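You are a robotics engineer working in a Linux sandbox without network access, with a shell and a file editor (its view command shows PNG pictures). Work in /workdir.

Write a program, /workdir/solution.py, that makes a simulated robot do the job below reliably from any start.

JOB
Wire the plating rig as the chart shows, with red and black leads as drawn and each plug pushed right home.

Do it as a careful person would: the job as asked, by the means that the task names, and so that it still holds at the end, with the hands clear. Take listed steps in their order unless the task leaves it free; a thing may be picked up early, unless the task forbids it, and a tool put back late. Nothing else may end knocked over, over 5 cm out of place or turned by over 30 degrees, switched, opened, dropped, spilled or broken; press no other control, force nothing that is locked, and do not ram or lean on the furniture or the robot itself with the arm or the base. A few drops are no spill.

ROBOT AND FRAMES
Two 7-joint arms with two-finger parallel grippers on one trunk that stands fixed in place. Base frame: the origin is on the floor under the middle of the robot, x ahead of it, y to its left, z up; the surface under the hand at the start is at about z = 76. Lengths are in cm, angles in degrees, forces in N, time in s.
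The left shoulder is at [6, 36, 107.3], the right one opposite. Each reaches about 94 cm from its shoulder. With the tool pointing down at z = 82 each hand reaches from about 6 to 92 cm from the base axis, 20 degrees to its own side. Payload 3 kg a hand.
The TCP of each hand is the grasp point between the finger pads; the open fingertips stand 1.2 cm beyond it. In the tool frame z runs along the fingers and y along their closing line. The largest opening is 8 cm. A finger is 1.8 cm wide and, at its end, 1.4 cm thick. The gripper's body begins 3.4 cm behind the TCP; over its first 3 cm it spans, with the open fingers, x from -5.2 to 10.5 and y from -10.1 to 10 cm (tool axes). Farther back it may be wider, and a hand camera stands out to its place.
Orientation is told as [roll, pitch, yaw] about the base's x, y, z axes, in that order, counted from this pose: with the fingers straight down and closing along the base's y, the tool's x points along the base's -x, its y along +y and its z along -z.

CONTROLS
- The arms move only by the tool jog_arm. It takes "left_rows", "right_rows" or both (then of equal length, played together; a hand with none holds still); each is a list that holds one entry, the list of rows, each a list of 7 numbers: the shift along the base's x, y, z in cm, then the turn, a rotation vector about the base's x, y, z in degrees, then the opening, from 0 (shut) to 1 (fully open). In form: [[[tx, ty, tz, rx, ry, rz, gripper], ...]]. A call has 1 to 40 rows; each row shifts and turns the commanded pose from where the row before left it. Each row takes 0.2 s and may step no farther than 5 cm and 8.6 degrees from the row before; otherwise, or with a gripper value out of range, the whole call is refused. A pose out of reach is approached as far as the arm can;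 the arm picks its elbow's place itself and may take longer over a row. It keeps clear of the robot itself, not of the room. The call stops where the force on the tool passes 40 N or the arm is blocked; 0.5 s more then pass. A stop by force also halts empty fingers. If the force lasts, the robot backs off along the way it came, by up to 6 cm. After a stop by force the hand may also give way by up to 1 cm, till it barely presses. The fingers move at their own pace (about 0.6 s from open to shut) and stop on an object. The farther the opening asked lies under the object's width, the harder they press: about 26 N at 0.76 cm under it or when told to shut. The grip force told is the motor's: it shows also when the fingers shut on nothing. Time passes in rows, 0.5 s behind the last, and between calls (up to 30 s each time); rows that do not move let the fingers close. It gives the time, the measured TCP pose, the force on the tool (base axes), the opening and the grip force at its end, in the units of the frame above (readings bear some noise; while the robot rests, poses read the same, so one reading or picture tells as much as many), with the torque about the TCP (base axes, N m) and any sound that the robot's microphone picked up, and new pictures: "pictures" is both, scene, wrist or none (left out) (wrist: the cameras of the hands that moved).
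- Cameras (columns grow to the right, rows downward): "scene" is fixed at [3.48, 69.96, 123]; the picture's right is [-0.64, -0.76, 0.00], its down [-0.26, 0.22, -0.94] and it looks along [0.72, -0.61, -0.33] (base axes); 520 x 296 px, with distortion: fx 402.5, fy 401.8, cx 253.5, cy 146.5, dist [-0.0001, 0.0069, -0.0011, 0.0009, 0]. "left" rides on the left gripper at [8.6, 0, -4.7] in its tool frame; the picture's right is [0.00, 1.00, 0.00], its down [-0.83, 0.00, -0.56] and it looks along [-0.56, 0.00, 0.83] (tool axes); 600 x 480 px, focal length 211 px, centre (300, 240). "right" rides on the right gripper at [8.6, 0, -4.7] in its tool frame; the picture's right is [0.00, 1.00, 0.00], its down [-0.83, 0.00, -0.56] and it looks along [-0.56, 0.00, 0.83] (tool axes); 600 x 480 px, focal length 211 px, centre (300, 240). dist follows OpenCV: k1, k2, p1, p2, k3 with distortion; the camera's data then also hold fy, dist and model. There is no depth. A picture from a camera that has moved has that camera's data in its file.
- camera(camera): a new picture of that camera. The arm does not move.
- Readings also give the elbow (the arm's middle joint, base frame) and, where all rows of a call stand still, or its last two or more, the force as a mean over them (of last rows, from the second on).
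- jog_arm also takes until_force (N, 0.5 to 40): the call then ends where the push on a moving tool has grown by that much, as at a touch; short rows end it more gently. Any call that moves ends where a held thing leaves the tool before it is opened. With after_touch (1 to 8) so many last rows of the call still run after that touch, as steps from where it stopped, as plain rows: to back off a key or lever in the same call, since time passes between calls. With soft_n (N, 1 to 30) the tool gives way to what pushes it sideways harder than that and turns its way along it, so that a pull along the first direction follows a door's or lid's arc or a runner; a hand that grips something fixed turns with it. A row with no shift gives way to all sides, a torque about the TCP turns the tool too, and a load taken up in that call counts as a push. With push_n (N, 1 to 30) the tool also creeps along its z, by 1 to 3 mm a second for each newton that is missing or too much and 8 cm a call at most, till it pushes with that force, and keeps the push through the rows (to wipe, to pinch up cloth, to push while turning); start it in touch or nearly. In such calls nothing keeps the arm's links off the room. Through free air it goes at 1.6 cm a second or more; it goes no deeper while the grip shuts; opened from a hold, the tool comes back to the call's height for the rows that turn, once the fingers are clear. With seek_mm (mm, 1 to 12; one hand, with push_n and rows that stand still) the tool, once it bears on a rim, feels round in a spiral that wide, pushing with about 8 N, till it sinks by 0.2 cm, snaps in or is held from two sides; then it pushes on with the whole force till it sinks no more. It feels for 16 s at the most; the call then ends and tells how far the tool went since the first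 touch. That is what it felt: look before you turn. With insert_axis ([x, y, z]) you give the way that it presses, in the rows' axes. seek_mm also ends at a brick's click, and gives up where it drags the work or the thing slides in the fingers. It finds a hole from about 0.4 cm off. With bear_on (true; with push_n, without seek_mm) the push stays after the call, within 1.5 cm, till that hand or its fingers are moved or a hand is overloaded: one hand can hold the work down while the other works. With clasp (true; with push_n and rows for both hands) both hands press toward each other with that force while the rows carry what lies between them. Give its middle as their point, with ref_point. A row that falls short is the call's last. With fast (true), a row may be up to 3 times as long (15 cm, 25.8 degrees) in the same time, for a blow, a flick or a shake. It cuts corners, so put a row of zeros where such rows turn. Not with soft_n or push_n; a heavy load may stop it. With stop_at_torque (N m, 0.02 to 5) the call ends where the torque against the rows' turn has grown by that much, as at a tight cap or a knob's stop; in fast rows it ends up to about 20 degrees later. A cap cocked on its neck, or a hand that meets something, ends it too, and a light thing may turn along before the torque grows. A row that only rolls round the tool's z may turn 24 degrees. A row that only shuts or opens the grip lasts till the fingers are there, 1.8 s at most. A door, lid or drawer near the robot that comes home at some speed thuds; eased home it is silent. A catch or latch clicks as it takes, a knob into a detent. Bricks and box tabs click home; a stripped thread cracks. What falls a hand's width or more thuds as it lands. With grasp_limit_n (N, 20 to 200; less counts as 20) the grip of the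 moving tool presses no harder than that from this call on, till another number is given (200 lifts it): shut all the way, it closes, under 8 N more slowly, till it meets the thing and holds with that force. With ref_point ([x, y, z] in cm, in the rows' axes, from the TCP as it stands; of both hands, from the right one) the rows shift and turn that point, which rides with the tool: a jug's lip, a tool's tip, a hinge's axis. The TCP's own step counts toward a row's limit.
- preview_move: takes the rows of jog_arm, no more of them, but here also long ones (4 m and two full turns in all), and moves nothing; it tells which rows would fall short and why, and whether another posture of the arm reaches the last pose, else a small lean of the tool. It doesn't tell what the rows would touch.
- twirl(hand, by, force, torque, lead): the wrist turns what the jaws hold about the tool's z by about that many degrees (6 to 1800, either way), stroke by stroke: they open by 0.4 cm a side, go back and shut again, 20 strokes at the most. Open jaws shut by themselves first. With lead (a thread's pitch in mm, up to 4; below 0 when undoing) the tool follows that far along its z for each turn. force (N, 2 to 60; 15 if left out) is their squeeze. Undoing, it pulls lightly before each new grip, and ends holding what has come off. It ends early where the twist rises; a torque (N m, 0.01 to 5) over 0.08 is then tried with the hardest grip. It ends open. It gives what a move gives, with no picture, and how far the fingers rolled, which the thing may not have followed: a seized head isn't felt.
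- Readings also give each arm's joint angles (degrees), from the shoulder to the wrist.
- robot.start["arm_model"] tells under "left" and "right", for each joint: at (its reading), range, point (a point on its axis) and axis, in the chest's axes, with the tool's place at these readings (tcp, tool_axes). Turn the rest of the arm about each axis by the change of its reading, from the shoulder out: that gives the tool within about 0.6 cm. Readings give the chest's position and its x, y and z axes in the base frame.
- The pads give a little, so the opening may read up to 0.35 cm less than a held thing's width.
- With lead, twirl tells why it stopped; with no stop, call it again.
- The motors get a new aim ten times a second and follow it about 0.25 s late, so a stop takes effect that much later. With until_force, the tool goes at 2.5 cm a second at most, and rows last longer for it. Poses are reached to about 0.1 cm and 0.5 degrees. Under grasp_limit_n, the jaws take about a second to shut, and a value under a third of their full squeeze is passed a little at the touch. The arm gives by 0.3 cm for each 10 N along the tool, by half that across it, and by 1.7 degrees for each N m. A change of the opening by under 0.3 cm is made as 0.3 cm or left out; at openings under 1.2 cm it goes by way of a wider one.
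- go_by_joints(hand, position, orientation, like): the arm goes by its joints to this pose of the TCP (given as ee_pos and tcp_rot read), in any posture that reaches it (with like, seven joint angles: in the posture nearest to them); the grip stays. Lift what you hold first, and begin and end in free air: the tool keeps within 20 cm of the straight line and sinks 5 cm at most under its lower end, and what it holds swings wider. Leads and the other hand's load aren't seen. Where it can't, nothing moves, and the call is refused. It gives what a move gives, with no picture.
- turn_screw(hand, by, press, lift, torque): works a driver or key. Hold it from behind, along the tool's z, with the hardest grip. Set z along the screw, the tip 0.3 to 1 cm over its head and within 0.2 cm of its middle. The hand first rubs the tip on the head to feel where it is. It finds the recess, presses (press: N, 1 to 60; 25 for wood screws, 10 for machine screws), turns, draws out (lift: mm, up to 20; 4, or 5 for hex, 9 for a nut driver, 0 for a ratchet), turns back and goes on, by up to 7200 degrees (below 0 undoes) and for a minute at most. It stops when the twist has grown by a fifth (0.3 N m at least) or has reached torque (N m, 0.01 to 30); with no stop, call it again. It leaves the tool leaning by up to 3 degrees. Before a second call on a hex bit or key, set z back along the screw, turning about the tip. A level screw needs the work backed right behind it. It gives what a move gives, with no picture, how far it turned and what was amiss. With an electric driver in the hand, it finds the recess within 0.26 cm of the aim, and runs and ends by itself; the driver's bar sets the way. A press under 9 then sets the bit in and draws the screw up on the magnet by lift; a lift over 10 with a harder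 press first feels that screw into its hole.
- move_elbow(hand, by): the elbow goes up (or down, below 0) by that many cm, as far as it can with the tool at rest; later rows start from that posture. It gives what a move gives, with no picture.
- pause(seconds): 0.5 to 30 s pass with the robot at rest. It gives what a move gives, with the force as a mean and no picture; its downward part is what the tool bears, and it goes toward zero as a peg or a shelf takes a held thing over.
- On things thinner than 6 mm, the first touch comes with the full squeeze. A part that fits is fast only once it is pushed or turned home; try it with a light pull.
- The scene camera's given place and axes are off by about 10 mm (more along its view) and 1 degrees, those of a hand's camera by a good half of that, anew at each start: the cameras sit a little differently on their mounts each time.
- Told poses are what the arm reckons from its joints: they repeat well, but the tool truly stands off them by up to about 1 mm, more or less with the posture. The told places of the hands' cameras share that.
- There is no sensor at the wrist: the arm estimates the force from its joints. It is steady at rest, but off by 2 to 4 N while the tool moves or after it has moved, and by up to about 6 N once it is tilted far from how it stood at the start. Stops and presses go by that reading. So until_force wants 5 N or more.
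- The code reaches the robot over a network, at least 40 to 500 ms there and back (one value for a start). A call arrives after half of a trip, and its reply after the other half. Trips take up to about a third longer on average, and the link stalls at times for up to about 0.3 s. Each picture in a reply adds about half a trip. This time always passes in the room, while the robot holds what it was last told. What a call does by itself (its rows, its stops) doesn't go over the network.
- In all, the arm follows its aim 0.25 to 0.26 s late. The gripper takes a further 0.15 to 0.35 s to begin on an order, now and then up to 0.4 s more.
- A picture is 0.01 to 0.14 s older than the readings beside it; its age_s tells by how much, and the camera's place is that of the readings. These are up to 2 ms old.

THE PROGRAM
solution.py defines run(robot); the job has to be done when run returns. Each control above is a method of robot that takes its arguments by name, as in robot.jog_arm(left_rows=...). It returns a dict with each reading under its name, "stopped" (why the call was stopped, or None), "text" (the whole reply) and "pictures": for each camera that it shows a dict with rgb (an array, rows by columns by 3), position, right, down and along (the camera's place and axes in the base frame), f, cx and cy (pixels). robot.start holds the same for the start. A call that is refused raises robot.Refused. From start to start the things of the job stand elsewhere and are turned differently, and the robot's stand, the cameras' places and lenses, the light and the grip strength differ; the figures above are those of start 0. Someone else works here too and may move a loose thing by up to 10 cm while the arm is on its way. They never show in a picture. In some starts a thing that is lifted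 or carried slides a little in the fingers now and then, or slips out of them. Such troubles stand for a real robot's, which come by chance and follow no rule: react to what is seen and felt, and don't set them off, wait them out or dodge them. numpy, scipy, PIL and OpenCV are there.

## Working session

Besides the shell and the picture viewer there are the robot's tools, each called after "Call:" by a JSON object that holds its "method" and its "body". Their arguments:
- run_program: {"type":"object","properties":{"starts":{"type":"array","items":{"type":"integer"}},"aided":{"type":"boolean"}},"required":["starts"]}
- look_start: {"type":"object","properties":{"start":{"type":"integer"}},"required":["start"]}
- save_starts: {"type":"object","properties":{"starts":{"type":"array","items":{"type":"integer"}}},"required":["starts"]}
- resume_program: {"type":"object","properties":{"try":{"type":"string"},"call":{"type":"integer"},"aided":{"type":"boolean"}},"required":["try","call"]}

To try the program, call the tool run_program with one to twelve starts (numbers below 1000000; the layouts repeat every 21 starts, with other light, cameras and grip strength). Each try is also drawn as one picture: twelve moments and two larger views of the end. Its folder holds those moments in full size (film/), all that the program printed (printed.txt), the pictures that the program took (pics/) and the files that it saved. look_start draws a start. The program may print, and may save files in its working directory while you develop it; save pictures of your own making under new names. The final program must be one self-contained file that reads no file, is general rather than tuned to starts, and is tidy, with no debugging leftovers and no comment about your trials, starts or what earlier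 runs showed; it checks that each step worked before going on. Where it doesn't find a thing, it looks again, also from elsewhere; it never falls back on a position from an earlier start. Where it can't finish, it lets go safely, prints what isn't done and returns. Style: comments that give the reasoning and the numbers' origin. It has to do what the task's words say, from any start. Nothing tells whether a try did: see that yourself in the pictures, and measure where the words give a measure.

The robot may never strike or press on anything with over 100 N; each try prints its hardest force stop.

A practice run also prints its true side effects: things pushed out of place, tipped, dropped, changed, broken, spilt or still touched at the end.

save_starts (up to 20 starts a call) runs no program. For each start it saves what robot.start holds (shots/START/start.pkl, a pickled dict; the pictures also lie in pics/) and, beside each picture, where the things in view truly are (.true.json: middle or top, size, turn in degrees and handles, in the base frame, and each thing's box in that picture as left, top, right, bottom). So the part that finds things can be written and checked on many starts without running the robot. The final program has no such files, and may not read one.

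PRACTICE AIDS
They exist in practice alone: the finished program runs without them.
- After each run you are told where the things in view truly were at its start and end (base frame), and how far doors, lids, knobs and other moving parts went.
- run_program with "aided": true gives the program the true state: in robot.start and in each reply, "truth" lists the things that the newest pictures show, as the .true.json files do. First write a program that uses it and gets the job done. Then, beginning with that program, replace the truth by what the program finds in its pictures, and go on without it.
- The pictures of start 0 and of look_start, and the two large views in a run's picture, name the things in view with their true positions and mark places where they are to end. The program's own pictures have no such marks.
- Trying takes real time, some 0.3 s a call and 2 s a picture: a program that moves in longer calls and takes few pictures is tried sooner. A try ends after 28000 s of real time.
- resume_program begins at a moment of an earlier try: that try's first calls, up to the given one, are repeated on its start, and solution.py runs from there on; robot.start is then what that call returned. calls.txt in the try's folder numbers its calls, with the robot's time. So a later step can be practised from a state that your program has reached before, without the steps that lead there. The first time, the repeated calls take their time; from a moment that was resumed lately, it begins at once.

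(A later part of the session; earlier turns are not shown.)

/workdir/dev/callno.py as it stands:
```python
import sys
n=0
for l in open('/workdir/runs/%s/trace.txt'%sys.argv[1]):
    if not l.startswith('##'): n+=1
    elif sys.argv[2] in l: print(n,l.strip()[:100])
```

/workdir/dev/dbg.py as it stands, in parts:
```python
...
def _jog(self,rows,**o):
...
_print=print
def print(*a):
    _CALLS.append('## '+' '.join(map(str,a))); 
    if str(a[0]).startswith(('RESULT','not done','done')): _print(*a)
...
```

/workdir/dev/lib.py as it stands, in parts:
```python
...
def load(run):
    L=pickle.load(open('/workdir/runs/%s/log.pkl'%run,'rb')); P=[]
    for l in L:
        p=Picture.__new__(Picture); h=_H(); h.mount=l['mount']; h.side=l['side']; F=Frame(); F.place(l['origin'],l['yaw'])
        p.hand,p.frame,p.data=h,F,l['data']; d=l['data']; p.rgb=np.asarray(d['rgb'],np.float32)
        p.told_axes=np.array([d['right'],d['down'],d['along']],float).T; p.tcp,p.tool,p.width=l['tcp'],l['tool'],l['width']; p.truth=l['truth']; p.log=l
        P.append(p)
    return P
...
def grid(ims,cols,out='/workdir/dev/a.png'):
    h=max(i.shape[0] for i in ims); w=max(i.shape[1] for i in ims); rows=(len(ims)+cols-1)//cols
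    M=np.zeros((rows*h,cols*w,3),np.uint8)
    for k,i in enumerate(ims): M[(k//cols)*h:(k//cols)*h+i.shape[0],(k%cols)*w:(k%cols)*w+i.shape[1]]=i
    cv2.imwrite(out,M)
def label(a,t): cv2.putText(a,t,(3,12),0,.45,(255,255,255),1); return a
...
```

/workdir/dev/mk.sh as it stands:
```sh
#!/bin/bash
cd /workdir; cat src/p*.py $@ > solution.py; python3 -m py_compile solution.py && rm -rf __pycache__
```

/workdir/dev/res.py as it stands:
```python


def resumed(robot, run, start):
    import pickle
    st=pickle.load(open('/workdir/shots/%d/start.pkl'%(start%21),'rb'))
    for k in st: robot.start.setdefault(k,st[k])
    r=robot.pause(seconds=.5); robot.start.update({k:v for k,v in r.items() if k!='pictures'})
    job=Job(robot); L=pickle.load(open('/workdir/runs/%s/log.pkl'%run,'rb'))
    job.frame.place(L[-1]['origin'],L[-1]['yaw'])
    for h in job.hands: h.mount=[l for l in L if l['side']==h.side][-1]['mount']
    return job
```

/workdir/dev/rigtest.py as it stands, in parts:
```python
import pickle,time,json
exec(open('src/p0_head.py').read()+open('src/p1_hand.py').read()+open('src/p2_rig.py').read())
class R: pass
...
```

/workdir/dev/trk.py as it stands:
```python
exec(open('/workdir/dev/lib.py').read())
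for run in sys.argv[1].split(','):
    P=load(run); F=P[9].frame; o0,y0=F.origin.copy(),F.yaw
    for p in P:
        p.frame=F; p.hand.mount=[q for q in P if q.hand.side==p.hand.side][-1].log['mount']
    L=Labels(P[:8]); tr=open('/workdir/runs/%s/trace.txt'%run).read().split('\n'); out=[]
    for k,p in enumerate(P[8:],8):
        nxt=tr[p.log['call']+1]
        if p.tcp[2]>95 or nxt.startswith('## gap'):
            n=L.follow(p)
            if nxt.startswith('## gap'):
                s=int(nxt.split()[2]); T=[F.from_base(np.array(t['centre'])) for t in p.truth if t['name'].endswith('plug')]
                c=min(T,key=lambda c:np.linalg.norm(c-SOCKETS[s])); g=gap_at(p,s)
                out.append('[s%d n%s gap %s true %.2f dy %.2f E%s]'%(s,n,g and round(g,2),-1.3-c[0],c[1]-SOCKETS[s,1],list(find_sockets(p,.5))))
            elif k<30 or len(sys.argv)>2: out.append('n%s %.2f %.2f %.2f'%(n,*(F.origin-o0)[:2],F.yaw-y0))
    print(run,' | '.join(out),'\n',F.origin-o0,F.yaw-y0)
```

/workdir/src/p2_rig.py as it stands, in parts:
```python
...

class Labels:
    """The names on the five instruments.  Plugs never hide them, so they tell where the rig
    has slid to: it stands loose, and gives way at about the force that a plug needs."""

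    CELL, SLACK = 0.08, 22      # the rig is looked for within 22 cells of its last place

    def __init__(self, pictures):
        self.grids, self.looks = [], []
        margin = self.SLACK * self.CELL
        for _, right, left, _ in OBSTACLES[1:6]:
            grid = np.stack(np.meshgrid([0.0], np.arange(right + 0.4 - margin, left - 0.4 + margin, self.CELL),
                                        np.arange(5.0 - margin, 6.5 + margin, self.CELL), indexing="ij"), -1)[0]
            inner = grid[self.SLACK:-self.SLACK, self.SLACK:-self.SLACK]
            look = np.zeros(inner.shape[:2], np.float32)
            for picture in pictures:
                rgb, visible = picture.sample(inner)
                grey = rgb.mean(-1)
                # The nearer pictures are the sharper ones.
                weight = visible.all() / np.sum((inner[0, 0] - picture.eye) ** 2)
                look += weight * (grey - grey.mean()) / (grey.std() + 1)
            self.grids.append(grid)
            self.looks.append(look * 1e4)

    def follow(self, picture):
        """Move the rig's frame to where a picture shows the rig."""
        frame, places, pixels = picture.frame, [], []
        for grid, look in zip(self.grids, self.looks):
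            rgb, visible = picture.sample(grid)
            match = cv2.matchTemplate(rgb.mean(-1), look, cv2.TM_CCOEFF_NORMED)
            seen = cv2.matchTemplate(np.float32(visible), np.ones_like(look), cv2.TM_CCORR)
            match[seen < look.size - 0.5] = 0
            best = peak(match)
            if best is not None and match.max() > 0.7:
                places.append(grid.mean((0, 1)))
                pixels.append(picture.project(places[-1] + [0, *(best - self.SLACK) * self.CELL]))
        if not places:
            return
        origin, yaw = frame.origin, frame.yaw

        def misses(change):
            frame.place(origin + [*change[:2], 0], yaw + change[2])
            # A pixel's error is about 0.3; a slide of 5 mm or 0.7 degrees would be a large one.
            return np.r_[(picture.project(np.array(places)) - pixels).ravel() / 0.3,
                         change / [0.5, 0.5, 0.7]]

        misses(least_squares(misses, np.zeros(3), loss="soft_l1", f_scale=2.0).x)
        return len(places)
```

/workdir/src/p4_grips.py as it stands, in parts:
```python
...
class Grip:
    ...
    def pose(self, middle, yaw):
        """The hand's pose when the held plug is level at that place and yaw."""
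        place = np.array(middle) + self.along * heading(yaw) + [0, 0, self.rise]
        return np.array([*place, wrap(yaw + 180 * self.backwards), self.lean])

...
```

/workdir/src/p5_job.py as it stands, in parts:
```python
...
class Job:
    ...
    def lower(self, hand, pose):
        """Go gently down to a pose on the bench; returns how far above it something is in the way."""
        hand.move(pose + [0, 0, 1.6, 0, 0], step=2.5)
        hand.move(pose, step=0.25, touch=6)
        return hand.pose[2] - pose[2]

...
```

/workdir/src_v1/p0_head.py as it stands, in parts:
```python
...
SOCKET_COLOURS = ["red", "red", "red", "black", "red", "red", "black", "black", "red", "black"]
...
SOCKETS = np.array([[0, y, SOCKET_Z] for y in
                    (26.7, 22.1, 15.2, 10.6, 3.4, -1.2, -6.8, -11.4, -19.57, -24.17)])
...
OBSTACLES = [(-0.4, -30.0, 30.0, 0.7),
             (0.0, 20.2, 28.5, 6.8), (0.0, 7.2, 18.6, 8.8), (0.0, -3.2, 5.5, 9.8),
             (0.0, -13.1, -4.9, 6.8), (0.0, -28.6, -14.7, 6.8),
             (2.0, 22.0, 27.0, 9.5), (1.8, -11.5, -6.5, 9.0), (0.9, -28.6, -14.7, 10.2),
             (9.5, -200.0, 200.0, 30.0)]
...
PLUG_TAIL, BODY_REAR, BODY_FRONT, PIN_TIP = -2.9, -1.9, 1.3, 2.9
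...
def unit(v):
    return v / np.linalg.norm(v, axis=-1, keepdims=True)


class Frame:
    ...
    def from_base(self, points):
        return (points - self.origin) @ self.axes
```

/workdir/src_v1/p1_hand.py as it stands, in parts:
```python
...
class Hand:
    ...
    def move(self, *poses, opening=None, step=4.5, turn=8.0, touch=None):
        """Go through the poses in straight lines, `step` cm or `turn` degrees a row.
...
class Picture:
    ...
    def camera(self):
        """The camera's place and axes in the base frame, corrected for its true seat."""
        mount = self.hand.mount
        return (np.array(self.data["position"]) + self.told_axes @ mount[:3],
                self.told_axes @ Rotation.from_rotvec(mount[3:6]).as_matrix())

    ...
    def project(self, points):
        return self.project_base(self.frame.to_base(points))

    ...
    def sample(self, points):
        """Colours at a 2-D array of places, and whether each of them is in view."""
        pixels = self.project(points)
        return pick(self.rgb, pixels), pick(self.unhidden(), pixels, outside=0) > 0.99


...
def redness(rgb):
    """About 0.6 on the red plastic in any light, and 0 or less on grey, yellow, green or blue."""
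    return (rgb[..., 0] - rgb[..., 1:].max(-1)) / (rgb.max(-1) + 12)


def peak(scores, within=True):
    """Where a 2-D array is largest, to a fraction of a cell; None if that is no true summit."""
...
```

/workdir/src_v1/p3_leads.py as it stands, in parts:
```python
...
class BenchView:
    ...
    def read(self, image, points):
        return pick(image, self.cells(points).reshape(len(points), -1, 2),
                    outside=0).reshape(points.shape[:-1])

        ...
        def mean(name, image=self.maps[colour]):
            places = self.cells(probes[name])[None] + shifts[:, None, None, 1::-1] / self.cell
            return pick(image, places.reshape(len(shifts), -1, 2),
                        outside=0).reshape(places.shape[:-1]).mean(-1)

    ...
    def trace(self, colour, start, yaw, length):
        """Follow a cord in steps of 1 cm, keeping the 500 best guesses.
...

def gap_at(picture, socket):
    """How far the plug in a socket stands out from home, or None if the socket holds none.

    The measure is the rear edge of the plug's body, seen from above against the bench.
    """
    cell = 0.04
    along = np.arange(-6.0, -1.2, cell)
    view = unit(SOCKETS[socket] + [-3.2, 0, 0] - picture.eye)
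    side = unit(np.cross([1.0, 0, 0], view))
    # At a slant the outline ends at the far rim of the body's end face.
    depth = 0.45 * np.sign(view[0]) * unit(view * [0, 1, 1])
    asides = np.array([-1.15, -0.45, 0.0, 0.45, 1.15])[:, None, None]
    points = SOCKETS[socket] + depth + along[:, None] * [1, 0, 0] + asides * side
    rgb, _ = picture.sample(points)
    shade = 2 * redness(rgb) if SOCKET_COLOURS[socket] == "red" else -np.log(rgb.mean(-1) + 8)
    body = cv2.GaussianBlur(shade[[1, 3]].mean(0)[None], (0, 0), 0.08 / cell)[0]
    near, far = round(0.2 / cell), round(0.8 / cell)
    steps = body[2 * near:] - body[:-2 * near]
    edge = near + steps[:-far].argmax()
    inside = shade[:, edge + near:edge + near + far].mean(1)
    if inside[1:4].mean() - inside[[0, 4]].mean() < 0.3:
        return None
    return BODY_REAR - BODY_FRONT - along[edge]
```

```bash
cd /workdir; grep -A26 'taking.*to 3' runs/012_start2/trace.txt | tail -21 | sed 's/stopped in row/STOP/; s/F changed by as much as was asked; the comm[a-z]*//' | cut -c1-330; cat > dev/gp.py <<'EOF'
exec(open('/workdir/dev/lib.py').read())
P=load(sys.argv[1]); ims=[]; tr=open('/workdir/runs/%s/trace.txt'%sys.argv[1]).read().split('\n')
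for k in map(int,sys.argv[2].split(',')):
    p=P[k]; a=np.clip(p.rgb*1.3,0,255).astype(np.uint8)[...,::-1].copy()
    ims.append(label(a,'#%d %s'%(k,tr[p.log['call']+1])))
grid(ims,3)
EOF
python3 dev/gp.py 012_start2 68,71,77
```

```text
left n3 {} -> [-10.38, 23.28, 1.59, 61.17, 22.3] w1.17 F[-2.6, -0.4, 2.3] t504.4  ['inhand 1.19 -0.07 -1.02']
left n4 {} -> [-10.41, 23.31, 8.8, 61.07, 21.8] w1.17 F[-0.6, 2.7, 1.3] t505.8  ['inhand 1.22 0.03 -1.03']
left n11 {} -> [-5.19, 10.53, 8.82, 0.07, 22.4] w1.17 F[-1.4, 0.1, 1.6] t508.6  ['inhand 1.23 -0.14 -1.05']
left n3 {} -> [-4.82, 10.62, 4.6, 0.27, 22.0] w1.17 F[-1.4, 2.4, -0.5] t509.9  ['inhand 1.26 -0.14 -1.03']
left n1 {} -> [-4.74, 10.59, 4.62, -0.63, 22.0] w1.17 F[-2.2, 0.9, -1.0] t510.7  ['inhand 1.18 -0.09 -1.05']
left n10 {'until_force': 7} -> [-3.62, 10.64, 4.64, -0.33, 21.9] w1.17 F[-1.8, 1.6, -0.9] t512.7 STOP 7 (left hand):  ['inhand 1.26 -0.04 -1.07']
## touch at 1.22
left n3 {'seek_mm': 5, 'push_n': 9, 'insert_axis': [0.9999998644090828, 0.0005207512036121149, 0.0]} -> [-2.81, 10.62, 4.62, 0.27, 21.5] w1.17 F[-2.5, 2.7, 0.4] t520.6 STOP 3 (left hand): it sank and bears again, or is held from two  ['inhand 1.25 -0.14 -1.05']
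## seek to 0.41
left n11 {'until_force': 20} -> [-2.77, 10.6, 4.64, 0.47, 21.0] w1.17 F[-3.8, 1.3, 1.5] t522.5 STOP 6 (left hand):  ['inhand 1.21 -0.12 -1.07']
## pushed to 0.37
left n10 {'until_force': 30} -> [-2.5, 10.6, 4.63, 0.57, 21.2] w1.17 F[-0.6, 1.4, 2.2] t524.6 STOP 8 (left hand):  ['inhand 1.14 -0.12 -1.06']
## pushed to 0.1
left n3 {} -> [-2.51, 10.6, 4.64, 0.57, 21.7] w2.57 F[-1.6, 3.6, 1.8] t526.2  
left n5 {} -> [-4.48, 10.62, 12.45, 0.57, 21.7] w2.57 F[0.5, 2.1, 0.4] t527.9  
left n8 {} -> [-1.94, 18.01, 13.04, 59.97, -0.1] w2.57 F[-1.2, 0.0, 1.2] t530.2  
look left #53
## gap 3 -0.08
left n8 {} -> [-7.0, 37.93, 21.96, -0.23, -0.1] w2.57 F[2.1, 0.6, 1.0] t532.7  
look left #54
left n11 {} -> [-7.03, -8.02, 22.0, 0.07, -0.0] w2.57 F[-0.8, 1.6, 0.5] t535.8  
```

View /workdir/dev/a.png

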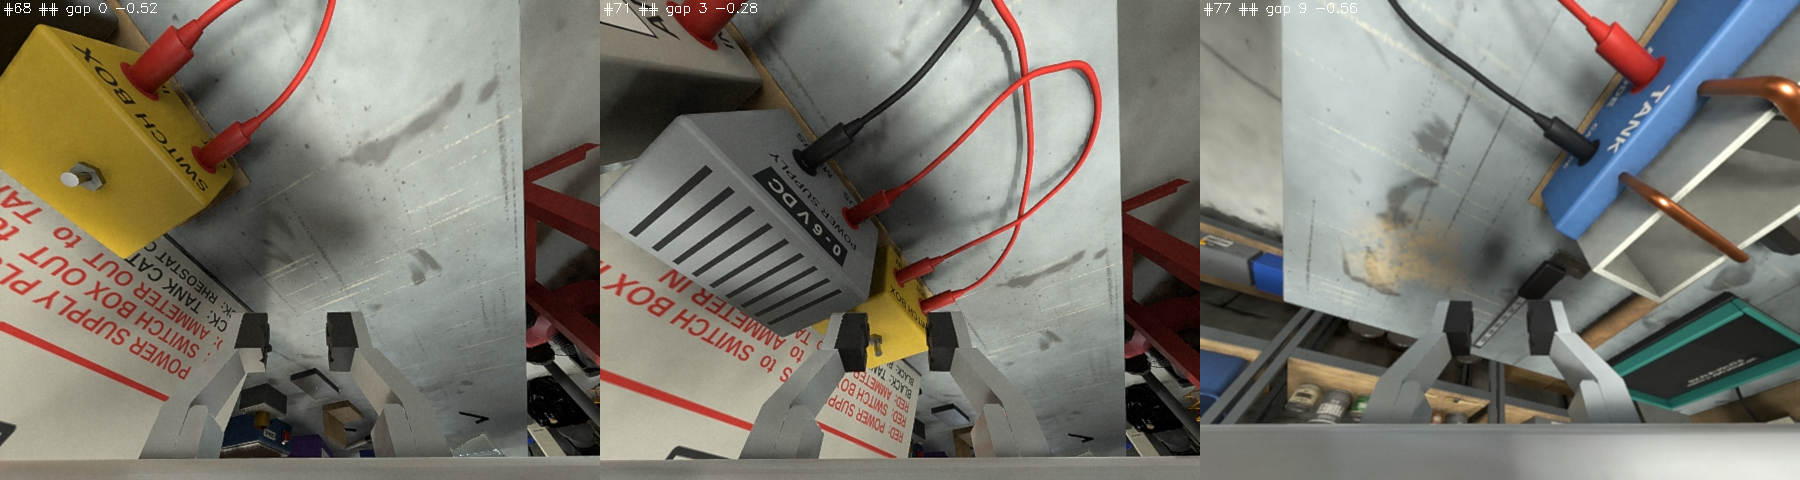

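```bash
cd /workdir; python3 dev/callno.py 012_start2 'seek to 0.41'
cat > dev/e7.py <<'EOF'

def run(robot):
    job=resumed(robot,'012_start2',2); hand=job.left; hand.opening=0
    r=robot.camera(camera='left')
    def show():
        r=hand.reading; T=r.get('truth') or []
        P=sorted([job.frame.from_base(np.array(t['centre'])) for t in T if t['name'].endswith('plug')],key=lambda c:abs(c[1]-10.6))
        _print(np.round(hand.pose,2),r['left_force'],r['left_moment'],[float(round(c[0],2)) for c in P[:2]],r.get('heard'),[l for l in r['text'].split('\n') if 'heard' in l.lower()])
    show()
    for i in range(12):
        hand._jog([[0.12 if i else .35,0,0,0,0,0]]+[[0]*6]*2); show()
    _print(list(hand.reading))
EOF
dev/mk.sh dev/res.py dev/e7.py dev/dbg.py
```

```text
288 ## seek to 0.41
```

Call:
{"method": "resume_program", "body": {"try": "012_start2", "call": 288, "aided": true}}

```text
start 2: the program ran to its end; ended at 537 s after 14 calls; force stops 0; side effects: pl black4 a is still touched; picture: runs/014_start2/film.png
truly, at the start (base frame, cm): red lead middle [62.7, -3.2, 76.3]; red plug middle [61.6, 17.0, 76.6], turned -177.0 degrees; red plug middle [63.9, -23.3, 76.6], turned 4.0 degrees; black lead middle [67.5, 10.1, 76.3]; black plug middle [68.1, 30.3, 76.6], turned 127.0 degrees; black plug middle [66.9, -10.1, 76.6], turned 38.0 degrees; red lead middle [68.8, -2.0, 76.3]; red plug middle [70.7, 18.1, 76.6], turned -12.0 degrees; red plug middle [68.5, -22.2, 76.6], turned 180.0 degrees; black lead middle [72.8, 8.0, 76.3]; black plug middle [73.7, 28.2, 76.6], turned 168.0 degrees; black plug middle [72.0, -12.1, 76.6], turned 10.0 degrees; red lead middle [75.6, -2.4, 76.3]; red plug middle [75.5, 17.8, 76.6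], turned 180.0 degrees; red plug middle [75.8, -22.6, 76.6], turned 1.0 degrees
truly, at the end (base frame, cm): black lead middle [67.4, -14.8, 77.9]; black plug middle [78.0, -8.3, 79.8], turned -89.0 degrees; black plug middle [78.1, -21.2, 79.8], turned -111.0 degrees; red lead middle [69.3, 60.9, 76.3]; red plug middle [69.1, 40.7, 76.6], turned 2.0 degrees; black lead middle [67.7, 4.9, 78.1]; black plug middle [77.9, 13.6, 79.7], turned 97.0 degrees; black plug middle [78.0, -3.8, 79.8], turned 83.0 degrees; red lead middle [67.9, -7.5, 77.9]; red plug middle [78.0, 1.8, 79.8], turned -89.0 degrees; red plug middle [78.1, -16.6, 79.8], turned -91.0 degrees; plating rig middle [83.1, 3.0, 81.1], turned -90.0 degrees; wiring chart middle [94.1, 28.6, 89.6], turned -90.0 degrees; left wing nut middle [98.0, 2.0, 81.1], turned to -0.0 degrees (shut 0.0, open 1440.0); stud board middle [98.0, -2.0, 79.4], turned -90.0 degrees; right wing nut middle [98.0, -6.0, 81.1], turned to -0.0 degrees (shut 0.0, open 1440.0)
truly, parts that move: caliper jaw slides from 0 (shut) to 130 (open) mm: -0 at the start, -0 to -0 on the way, -0 at the end; left wing nut turns from 0 (shut) to 1440 (open) degrees: -0 at the start, -0 to -0 on the way, -0 at the end; right wing nut turns from 0 (shut) to 1440 (open) degrees: -0 at the start, -0 to -0 on the way, -0 at the end
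[-2.82 10.6   4.57  0.27 21.5 ] [-1.1, 2.5, 0.0] [-0.29, -0.15, 0.07] [-1.56, -1.06] None []
[-2.81 10.6   4.58  0.27 21.3 ] [-12.8, 4.1, 2.6] [-0.3, -0.19, 0.1] [-1.56, -1.06] None []
[-2.81 10.59  4.58  0.37 21.2 ] [-17.2, 4.8, 3.6] [-0.28, -0.17, 0.15] [-1.56, -1.06] None []
[-2.79 10.59  4.58  0.27 21.1 ] [-18.9, 4.4, 3.8] [-0.29, -0.17, 0.14] [-1.56, -1.06] None []
[-2.71 10.6   4.58  0.37 21.1 ] [-23.6, 4.3, 6.3] [-0.28, -0.23, 0.2] [-1.46, -1.06] None []
[-2.46 10.6   4.57  0.37 21.1 ] [-18.7, 4.6, 6.0] [-0.31, -0.09, 0.23] [-1.26, -1.06] None []
[-2.32 10.61  4.57  0.37 21.1 ] [-16.3, 5.0, 4.0] [-0.31, -0.01, 0.21] [-1.06, -1.06] snap ['heard: snap']
[-2.31 10.62  4.57  0.27 21.1 ] [-18.6, 4.8, 4.3] [-0.32, -0.03, 0.2] [-1.06, -1.06] None []
[-2.31 10.61  4.58  0.37 21.  ] [-23.3, 5.7, 5.3] [-0.29, -0.01, 0.22] [-1.06, -1.06] None []
[-2.3  10.61  4.58  0.37 20.9 ] [-28.0, 6.6, 6.6] [-0.28, 0.01, 0.25] [-1.06, -1.06] None []
[-2.29 10.61  4.58  0.27 20.8 ] [-30.4, 6.3, 7.0] [-0.29, 0.02, 0.24] [-1.06, -1.06] None []
[-2.28 10.6   4.58  0.37 20.6 ] [-34.5, 7.2, 7.8] [-0.27, 0.05, 0.27] [-1.06, -1.06] None []
[-2.22 10.6   4.54  0.37 20.4 ] [-37.3, 7.5, 8.6] [-0.31, 0.06, 0.28] [-1.06, -0.96] None []
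['stopped', 'text', 'clock', 'left_ee_pos', 'left_tcp_rot', 'left_force', 'left_mean force', 'left_moment', 'left_grip_width', 'left_grasp_force', 'left_joint angles', 'left_elbow', 'right_ee_pos', 'right_tcp_rot', 'right_force', 'right_mean force', 'right_moment', 'right_grip_width', 'right_grasp_force', 'right_joint angles', 'right_elbow', "left joints allow a turn about the tool's z of", 'chest position', 'chest axes', 'truth', 'pictures']
troubles 0 rakes 0 relays 0 seeks 0
```

```bash
cd /workdir; cat > dev/e7.py <<'EOF'

def run(robot):
    job=resumed(robot,'012_start2',2); hand=job.left; hand.opening=0
    r=robot.camera(camera='left')
    def prof(dy,dz):
        out=[]; x0=hand.pose[0]
        for i in range(14):
            hand._jog([[0.07 if i else .3,dy*(i==0),dz*(i==0),0,0,0]]+[[0]*6]*2); r=hand.reading
            out.append('%.2f:%.0f,%.0f,%.0f%s'%(hand.pose[0],*r['left_force'],r.get('heard') or ''))
            if r.get('heard'): break
        _print(dy,dz,' '.join(out))
    def out():
        o=[]
        for i in range(14):
            hand._jog([[-0.2,0,0,0,0,0]]+[[0]*6]*2); r=hand.reading; o.append('%.2f:%.0f%s'%(hand.pose[0],r['left_force'][0],r.get('heard') or ''))
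            if hand.pose[0]<-3.0: break
        _print('  out',' '.join(o))
        hand.move(p0-[.3,0,0,0,0]); hand.move(p0-[.3,0,0,0,0]); hand.move(p0)
    p0=hand.pose
    for dy,dz in ((0,.15),(0.1,.15),(0,-.1),(0,0)):
        prof(dy,dz); out()
EOF
dev/mk.sh dev/res.py dev/e7.py dev/dbg.py
```

```text
(no output)
```

Call:
{"method": "resume_program", "body": {"try": "012_start2", "call": 288, "aided": true}}

```text
start 2: the program ran to its end; ended at 627 s after 91 calls; force stops 0; side effects: pl black4 a is still touched; picture: runs/015_start2/film.png
truly, at the start (base frame, cm): red lead middle [62.7, -3.2, 76.3]; red plug middle [61.6, 17.0, 76.6], turned -177.0 degrees; red plug middle [63.9, -23.3, 76.6], turned 4.0 degrees; black lead middle [67.5, 10.1, 76.3]; black plug middle [68.1, 30.3, 76.6], turned 127.0 degrees; black plug middle [66.9, -10.1, 76.6], turned 38.0 degrees; red lead middle [68.8, -2.0, 76.3]; red plug middle [70.7, 18.1, 76.6], turned -12.0 degrees; red plug middle [68.5, -22.2, 76.6], turned 180.0 degrees; black lead middle [72.8, 8.0, 76.3]; black plug middle [73.7, 28.2, 76.6], turned 168.0 degrees; black plug middle [72.0, -12.1, 76.6], turned 10.0 degrees; red lead middle [75.6, -2.4, 76.3]; red plug middle [75.5, 17.8, 76.6], turned 180.0 degrees; red plug middle [75.8, -22.6, 76.6], turned 1.0 degrees
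truly, at the end (base frame, cm): black lead middle [67.4, -14.8, 77.9]; black plug middle [78.0, -8.4, 79.8], turned -89.0 degrees; black plug middle [78.1, -21.2, 79.8], turned -106.0 degrees; red lead middle [69.3, 60.9, 76.3]; red plug middle [69.1, 40.7, 76.6], turned 2.0 degrees; black lead middle [67.5, 4.8, 78.1]; black plug middle [77.2, 13.6, 79.7], turned 97.0 degrees; black plug middle [78.0, -3.8, 79.8], turned 86.0 degrees; red lead middle [68.0, -7.5, 77.9]; red plug middle [78.0, 1.8, 79.8], turned -89.0 degrees; red plug middle [78.1, -16.6, 79.8], turned -91.0 degrees; plating rig middle [83.1, 3.0, 81.1], turned -90.0 degrees; wiring chart middle [94.1, 28.6, 89.6], turned -90.0 degrees; left wing nut middle [98.0, 2.0, 81.1], turned to -0.0 degrees (shut 0.0, open 1440.0); stud board middle [98.0, -2.0, 79.4], turned -90.0 degrees; right wing nut middle [98.0, -6.0, 81.1], turned to -0.0 degrees (shut 0.0, open 1440.0)
truly, parts that move: left wing nut turns from 0 (shut) to 1440 (open) degrees: -0 at the start, -0 to -0 on the way, -0 at the end; right wing nut turns from 0 (shut) to 1440 (open) degrees: -0 at the start, -0 to -0 on the way, -0 at the end
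0 0.15 -2.81:-12,4,1 -2.81:-12,4,1 -2.80:-16,4,2 -2.80:-16,5,2 -2.77:-18,3,2 -2.71:-20,5,2 -2.31:-11,2,2snap
  out -2.31:-6 -2.31:3 -2.44:5 -2.57:5 -3.07:-1
0.1 0.15 -2.84:-7,2,-2 -2.78:-7,3,-2 -2.78:-8,3,-2 -2.73:-11,5,1 -2.72:-12,5,-1 -2.43:-6,2,0 -2.39:-6,2,-2 -2.35:-7,3,-0 -2.30:-8,3,1 -2.30:-10,3,1 -2.29:-14,4,2 -2.29:-14,4,2 -2.28:-19,5,3 -2.28:-19,5,3
  out -2.28:-14 -2.28:-7 -2.29:-3 -2.29:4 -2.47:6 -2.67:6 -3.04:1
0 -0.1 -2.77:-11,2,2 -2.72:-12,2,3 -2.72:-12,2,3 -2.70:-13,2,3 -2.66:-14,2,4 -2.34:-10,1,4 -2.32:-10,0,3 -2.28:-12,1,4 -2.28:-15,2,4 -2.28:-15,2,4 -2.27:-18,2,6 -2.27:-20,3,5 -2.27:-23,3,7 -2.26:-23,3,7
  out -2.26:-21 -2.26:-11 -2.27:-6 -2.28:1 -2.36:6 -2.57:6 -2.95:2 -3.15:3
0 0 -2.78:-9,4,6 -2.77:-9,4,6 -2.75:-12,5,6 -2.74:-13,5,6 -2.71:-14,4,6 -2.70:-15,4,6 -2.63:-18,6,7 -2.53:-13,5,5 -2.37:-12,5,6 -2.29:-13,5,7 -2.28:-12,4,7 -2.26:-15,5,8 -2.25:-18,7,8 -2.24:-20,6,9
  out -2.24:-13 -2.24:-8 -2.25:1 -2.26:8 -2.27:12 -2.45:13 -2.98:3 -3.16:1
troubles 0 rakes 0 relays 0 seeks 0
```

```bash
cd /workdir; cat > dev/trk2.py <<'EOF'
exec(open('/workdir/dev/lib.py').read())
C=.08;S=22
def grids(x):
    m=S*C; return [np.stack(np.meshgrid([x],np.arange(r+.4-m,l-.4+m,C),np.arange(5-m,6.5+m,C),indexing='ij'),-1)[0] for _,r,l,_ in OBSTACLES[1:6]]
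def grey(p,g,b):
    rgb,v=p.sample(g); a=rgb.mean(-1); return cv2.GaussianBlur(a,(0,0),b)-cv2.GaussianBlur(a,(0,0),8),v
runs={}
for run in '012_start20,012_start2,012_start3,012_start0,011_start14'.split(','):
    P=load(run); F=P[9].frame
    for p in P: p.frame=F; p.hand.mount=[q for q in P if q.hand.side==p.hand.side][-1].log['mount']
    tr=open('/workdir/runs/%s/trace.txt'%run).read().split('\n')
    G=[p for p in P if tr[p.log['call']+1:p.log['call']+2] and tr[p.log['call']+1].startswith('## gap')]
    runs[run]=(P[:8]+[p for p in P[8:] if p.tcp[2]>95 and (not G or p.log['call']<G[0].log['call'])],G)
for x,b in ((0,1.5),(.1,1.5),(.2,1.5),(.3,1.5),(.1,2.2)):
    E=[];N=[];NG=[]
    for run,(P,G) in runs.items():
        for g in grids(x):
            look=0
            for p in P[:8]:
                a,v=grey(p,g,b); a=a[S:-S,S:-S]; look=look+v[S:-S,S:-S].all()/np.sum((g[0,0]-p.eye)**2)*(a-a.mean())/(a.std()+1)
            look=np.float32(look*1e4)
            for p in P+G:
                a,v=grey(p,g,b)
                if not v[S:-S,S:-S].all():
                    continue
                m=cv2.matchTemplate(a,look,cv2.TM_CCOEFF_NORMED); q=peak(m)
                if q is None: continue
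                if p in G: NG.append(m.max()); continue
                d=g.mean((0,1))-p.eye
                E.append([*((q-S)*C),d[1]/d[0],d[2]/d[0],np.linalg.norm(d)]); N.append(m.max())
    E=np.array(E); ok=np.array(N)>.6; near=ok&(abs(E[:,2])<1.5)
    print(x,b,len(E),'rms all',np.sqrt((E[ok,:2]**2).mean(0)).round(3),'near',np.sqrt((E[near,:2]**2).mean(0)).round(3),'slope',np.polyfit(E[ok,2],E[ok,0],1).round(3),np.polyfit(E[ok,3],E[ok,1],1).round(3),'ncc',np.percentile(N,[2,10,50]).round(2),len(NG),np.percentile(NG,[2,10,50]).round(2))
EOF
python3 dev/trk2.py
```

```text
0 1.5 304 rms all [0.09  0.089] near [0.07  0.085] slope [-0.025 -0.001] [-0.074 -0.077] ncc [0.89 0.91 0.97] 73 [0.71 0.77 0.87]
0.1 1.5 304 rms all [0.117 0.093] near [0.114 0.087] slope [ 0.048 -0.023] [-0.012 -0.026] ncc [0.88 0.91 0.97] 75 [0.77 0.79 0.9 ]
0.2 1.5 307 rms all [0.217 0.115] near [0.2   0.111] slope [ 0.124 -0.034] [0.055 0.028] ncc [0.87 0.9  0.96] 77 [0.78 0.8  0.9 ]
0.3 1.5 301 rms all [0.354 0.15 ] near [0.318 0.149] slope [ 0.185 -0.082] [0.122 0.078] ncc [0.86 0.89 0.94] 76 [0.79 0.81 0.89]
0.1 2.2 304 rms all [0.114 0.094] near [0.111 0.088] slope [ 0.047 -0.023] [-0.006 -0.019] ncc [0.9  0.92 0.98] 75 [0.79 0.81 0.92]
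```

```bash
cd /workdir; python3 - <<'EOF'
def sub(path,a,b,cnt=1):
    s=open(path).read(); assert a in s,(path,a); open(path,'w').write(s.replace(a,b,cnt))
s=open('src/p2_rig.py').read()
s=s[:s.index('class Labels:')]+'''class Labels:
    """The lettering above each socket.  Plugs never hide it, so it tells where the rig has slid
    to: the rig stands loose, and at its ends it gives way at about the force that a plug needs."""

    CELL, SLACK = 0.08, 22      # the lettering is looked for within 22 cells of its last place

    def __init__(self, pictures):
        self.grids, self.looks = [], []
        margin, inner = self.SLACK * self.CELL, (slice(self.SLACK, -self.SLACK),) * 2
        for k, y in enumerate(SOCKETS[:, 1]):
            _, right, left, _ = OBSTACLES[1 + k // 2]
            ys = np.arange(max(y - 2.8, right + 0.4) - margin, min(y + 2.8, left - 0.4) + margin, self.CELL)
            zs = np.arange(5.0 - margin, 6.5 + margin, self.CELL)
            grid = np.stack(np.meshgrid([0.05], ys, zs, indexing="ij"), -1)[0]
            look = 0
            for picture in pictures:
                detail, visible = (image[inner] for image in self.detail(picture, grid))
                # The nearer pictures are the sharper ones.
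                weight = visible.all() * 1e4 / np.sum((SOCKETS[k] - picture.eye) ** 2)
                look = look + weight * (detail - detail.mean()) / (detail.std() + 1)
            self.grids.append(grid)
            self.looks.append(np.float32(look))

    @staticmethod
    def detail(picture, grid):
        rgb, visible = picture.sample(grid)
        grey = rgb.mean(-1)
        return cv2.GaussianBlur(grey, (0, 0), 1.5) - cv2.GaussianBlur(grey, (0, 0), 8), np.float32(visible)

    def follow(self, picture):
        """Move the rig's frame to where a picture shows the rig."""
        frame, places, pixels = picture.frame, [], []
        for grid, look in zip(self.grids, self.looks):
            place = grid.mean((0, 1))
            away, aside, _ = np.abs(place - picture.eye)
            if aside > 1.5 * away:
                continue            # too much aslant to be measured well
            detail, visible = self.detail(picture, grid)
            match = cv2.matchTemplate(detail, look, cv2.TM_CCOEFF_NORMED)
            match[cv2.matchTemplate(visible, np.ones_like(look), cv2.TM_CCORR) < look.size - 0.5] = 0
            best = peak(match)
            if best is not None and match.max() > 0.72:
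                places.append(place)
                pixels.append(picture.project(place + [0, *(best - self.SLACK) * self.CELL]))
        origin, yaw = frame.origin, frame.yaw

        def misses(change):
            frame.place(origin + [*change[:2], 0], yaw + change[2])
            # A match is good to half a pixel; 3 mm or 0.3 degrees would be a large slide.
            return np.r_[(picture.project(np.array(places)) - pixels).ravel() / 0.5, change / 0.3]

        if places:
            misses(least_squares(misses, np.zeros(3), loss="soft_l1", f_scale=2.0).x)
        return len(places)
'''
open('src/p2_rig.py','w').write(s)

s=open('src/p3_leads.py').read()
s=s[:s.index('def gap_at(')].rstrip()+'''


def gap_at(picture, socket):
    """How far the plug in a socket stands out from home, or None if the socket holds none.

    The measure is the rear edge of the plug's body, seen from above against the bench.
    """
    cell = 0.04
    along = np.arange(-6.0, -1.2, cell)
    near, far = round(0.2 / cell), round(0.8 / cell)
    view = unit(SOCKETS[socket] + [-3.2, 0, 0] - picture.eye)
    side = unit(np.cross([1.0, 0, 0], view))
    # At a slant the outline ends at the far rim of the body's end face.
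    depth = 0.45 * np.sign(view[0]) * unit(view * [0, 1, 1])
    best, gap = 0.0, None
    for shift in np.linspace(-0.24, 0.24, 7):
        asides = shift + np.array([-1.15, -0.5, 0.0, 0.5, 1.15])[:, None, None]
        rgb, _ = picture.sample(SOCKETS[socket] + depth + along[:, None] * [1, 0, 0] + asides * side)
        shade = 2 * redness(rgb) if SOCKET_COLOURS[socket] == "red" else -np.log(rgb.mean(-1) + 8)
        # Both flanks of the body must begin at the same place.
        flanks = cv2.GaussianBlur(shade[[1, 3]], (13, 1), 0.08 / cell)
        steps = (flanks[:, 2 * near:] - flanks[:, :-2 * near])[:, :-far]
        steps = steps.min(0) + steps.mean(0)
        edge = near + steps.argmax()
        inside = shade[:, edge + near:edge + near + far].mean(1)
        if steps.max() > best and inside[1:4].min() - inside[[0, 4]].mean() > 0.3:
            best, gap = steps.max(), BODY_REAR - BODY_FRONT - along[edge]
    return gap
'''
open('src/p3_leads.py','w').write(s)
EOF
sed -i "s/ E%s\]'%(s,n,g and round(g,2),-1.3-c\[0\],c\[1\]-SOCKETS\[s,1\],list(find_sockets(p,.5)))/]'%(s,n,g and round(g,2),-1.3-c[0],c[1]-SOCKETS[s,1])/; s/ dy %.2f\]/ %.2f]/; s/elif k<30 or len/elif len/" dev/trk.py; python3 dev/trk.py 012_start20,012_start2,012_start3,012_start0 | sed 's/gap //g; s/true /T/g; s/ | / /g'
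```

```text
012_start20 [s8 n2 -0.12 T-0.16 0.15] [s5 n2 -0.12 T-0.12 0.18] [s9 n1 -0.16 T-0.11 0.23] [s7 n3 -0.04 T-0.12 0.17] [s6 n2 -0.04 T-0.15 0.14] [s3 n2 -0.16 T-0.16 0.09] [s4 n3 -0.12 T-0.12 0.17] [s0 n2 -0.12 T-0.14 0.15] [s2 n3 -0.08 T-0.15 0.16] [s1 n2 -0.08 T-0.11 0.18] [s0 n2 -0.12 T-0.03 0.19] [s1 n2 -0.08 T-0.10 0.18] [s2 n3 -0.08 T-0.09 0.16] [s3 n2 -0.12 T-0.16 0.17] [s3 n2 -0.12 T-0.15 0.16] [s3 n2 -0.08 T-0.15 0.17] [s4 n3 -0.08 T-0.11 0.13] [s5 n3 -0.12 T-0.07 0.12] [s6 n3 -0.16 T-0.18 0.11] [s7 n3 -0.04 T-0.15 0.21] [s8 n2 -0.12 T-0.10 0.10] [s9 n1 -0.12 T-0.15 0.12] [s9 n1 -0.16 T-0.15 0.44] 
 [ 1.13570624 -0.43445764  0.        ] 0.6544496019322558
012_start2 [s8 n2 -0.16 T0.01 -0.02] [s5 n3 -0.08 T0.00 0.03] [s9 n1 -0.12 T0.00 0.06] [s7 n3 -0.08 T0.09 -0.02] [s6 n4 1.0 T0.18 -0.06] [s3 n2 1.08 T0.33 -0.14] [s4 n3 -0.08 T0.07 -0.08] [s0 n2 -0.12 T0.09 -0.03] [s2 n3 -0.04 T0.11 -0.22] [s1 n2 -0.08 T-0.00 -0.01] [s0 n2 -0.12 T-0.02 -0.07] [s1 n2 -0.08 T0.02 0.05] [s2 n3 0.04 T0.15 -0.12] [s3 n2 0.16 T0.29 -0.00] [s4 n3 -0.08 T0.04 0.05] [s5 n2 -0.04 T0.08 0.03] [s6 n4 -0.04 T0.10 -0.00] [s7 n2 -0.08 T0.09 -0.07] [s8 n2 -0.12 T0.03 -0.02] [s9 n1 -0.12 T0.05 -0.01] 
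 [ 0.43880778 -0.02772711  0.        ] 0.09609822292281758
012_start3 [s8 n2 -0.12 T0.02 0.04] [s5 n2 -0.04 T0.08 -0.04] [s9 n1 -0.12 T0.03 0.09] [s7 n3 -0.08 T0.03 0.10] [s6 n3 -0.08 T0.10 0.01] [s3 n2 0.52 T0.08 0.04] [s4 n3 -0.08 T0.10 0.01] [s0 n2 -0.08 T0.04 0.05] [s2 n2 -0.08 T0.04 0.06] [s1 n2 -0.12 T0.06 0.04] [s0 n2 -0.08 T0.07 0.03] [s1 n2 -0.08 T0.08 0.09] [s2 n2 -0.12 T0.05 0.09] [s3 n2 0.12 T0.04 0.05] [s4 n3 -0.08 T0.08 -0.00] [s5 n2 -0.08 T0.08 0.01] [s6 n3 -0.04 T0.10 0.01] [s7 n2 -0.04 T0.09 -0.01] [s8 n1 -0.08 T0.08 -0.07] [s9 n2 -0.08 T0.01 0.07] 
 [ 0.12918623 -0.09211778  0.        ] -0.1607012491397684
012_start0 [s9 n1 -0.12 T-0.04 0.10] [s7 n2 -0.08 T-0.05 0.06] [s8 n1 -0.12 T-0.04 0.08] [s5 n3 -0.12 T-0.08 0.11] [s6 n4 -0.04 T0.01 0.12] [s3 n2 0.16 T0.01 0.25] [s4 n3 -0.08 T-0.01 0.12] [s0 n2 0.44 T0.47 0.19] [s0 n2 -0.12 T-0.08 0.14] [s2 n4 -0.08 T-0.06 0.27] [s0 n2 -0.12 T-0.05 0.17] [s1 n2 None T-0.07 4.79] 
 [ 0.13505924 -0.12565303  0.        ] -0.08097606509105301
```

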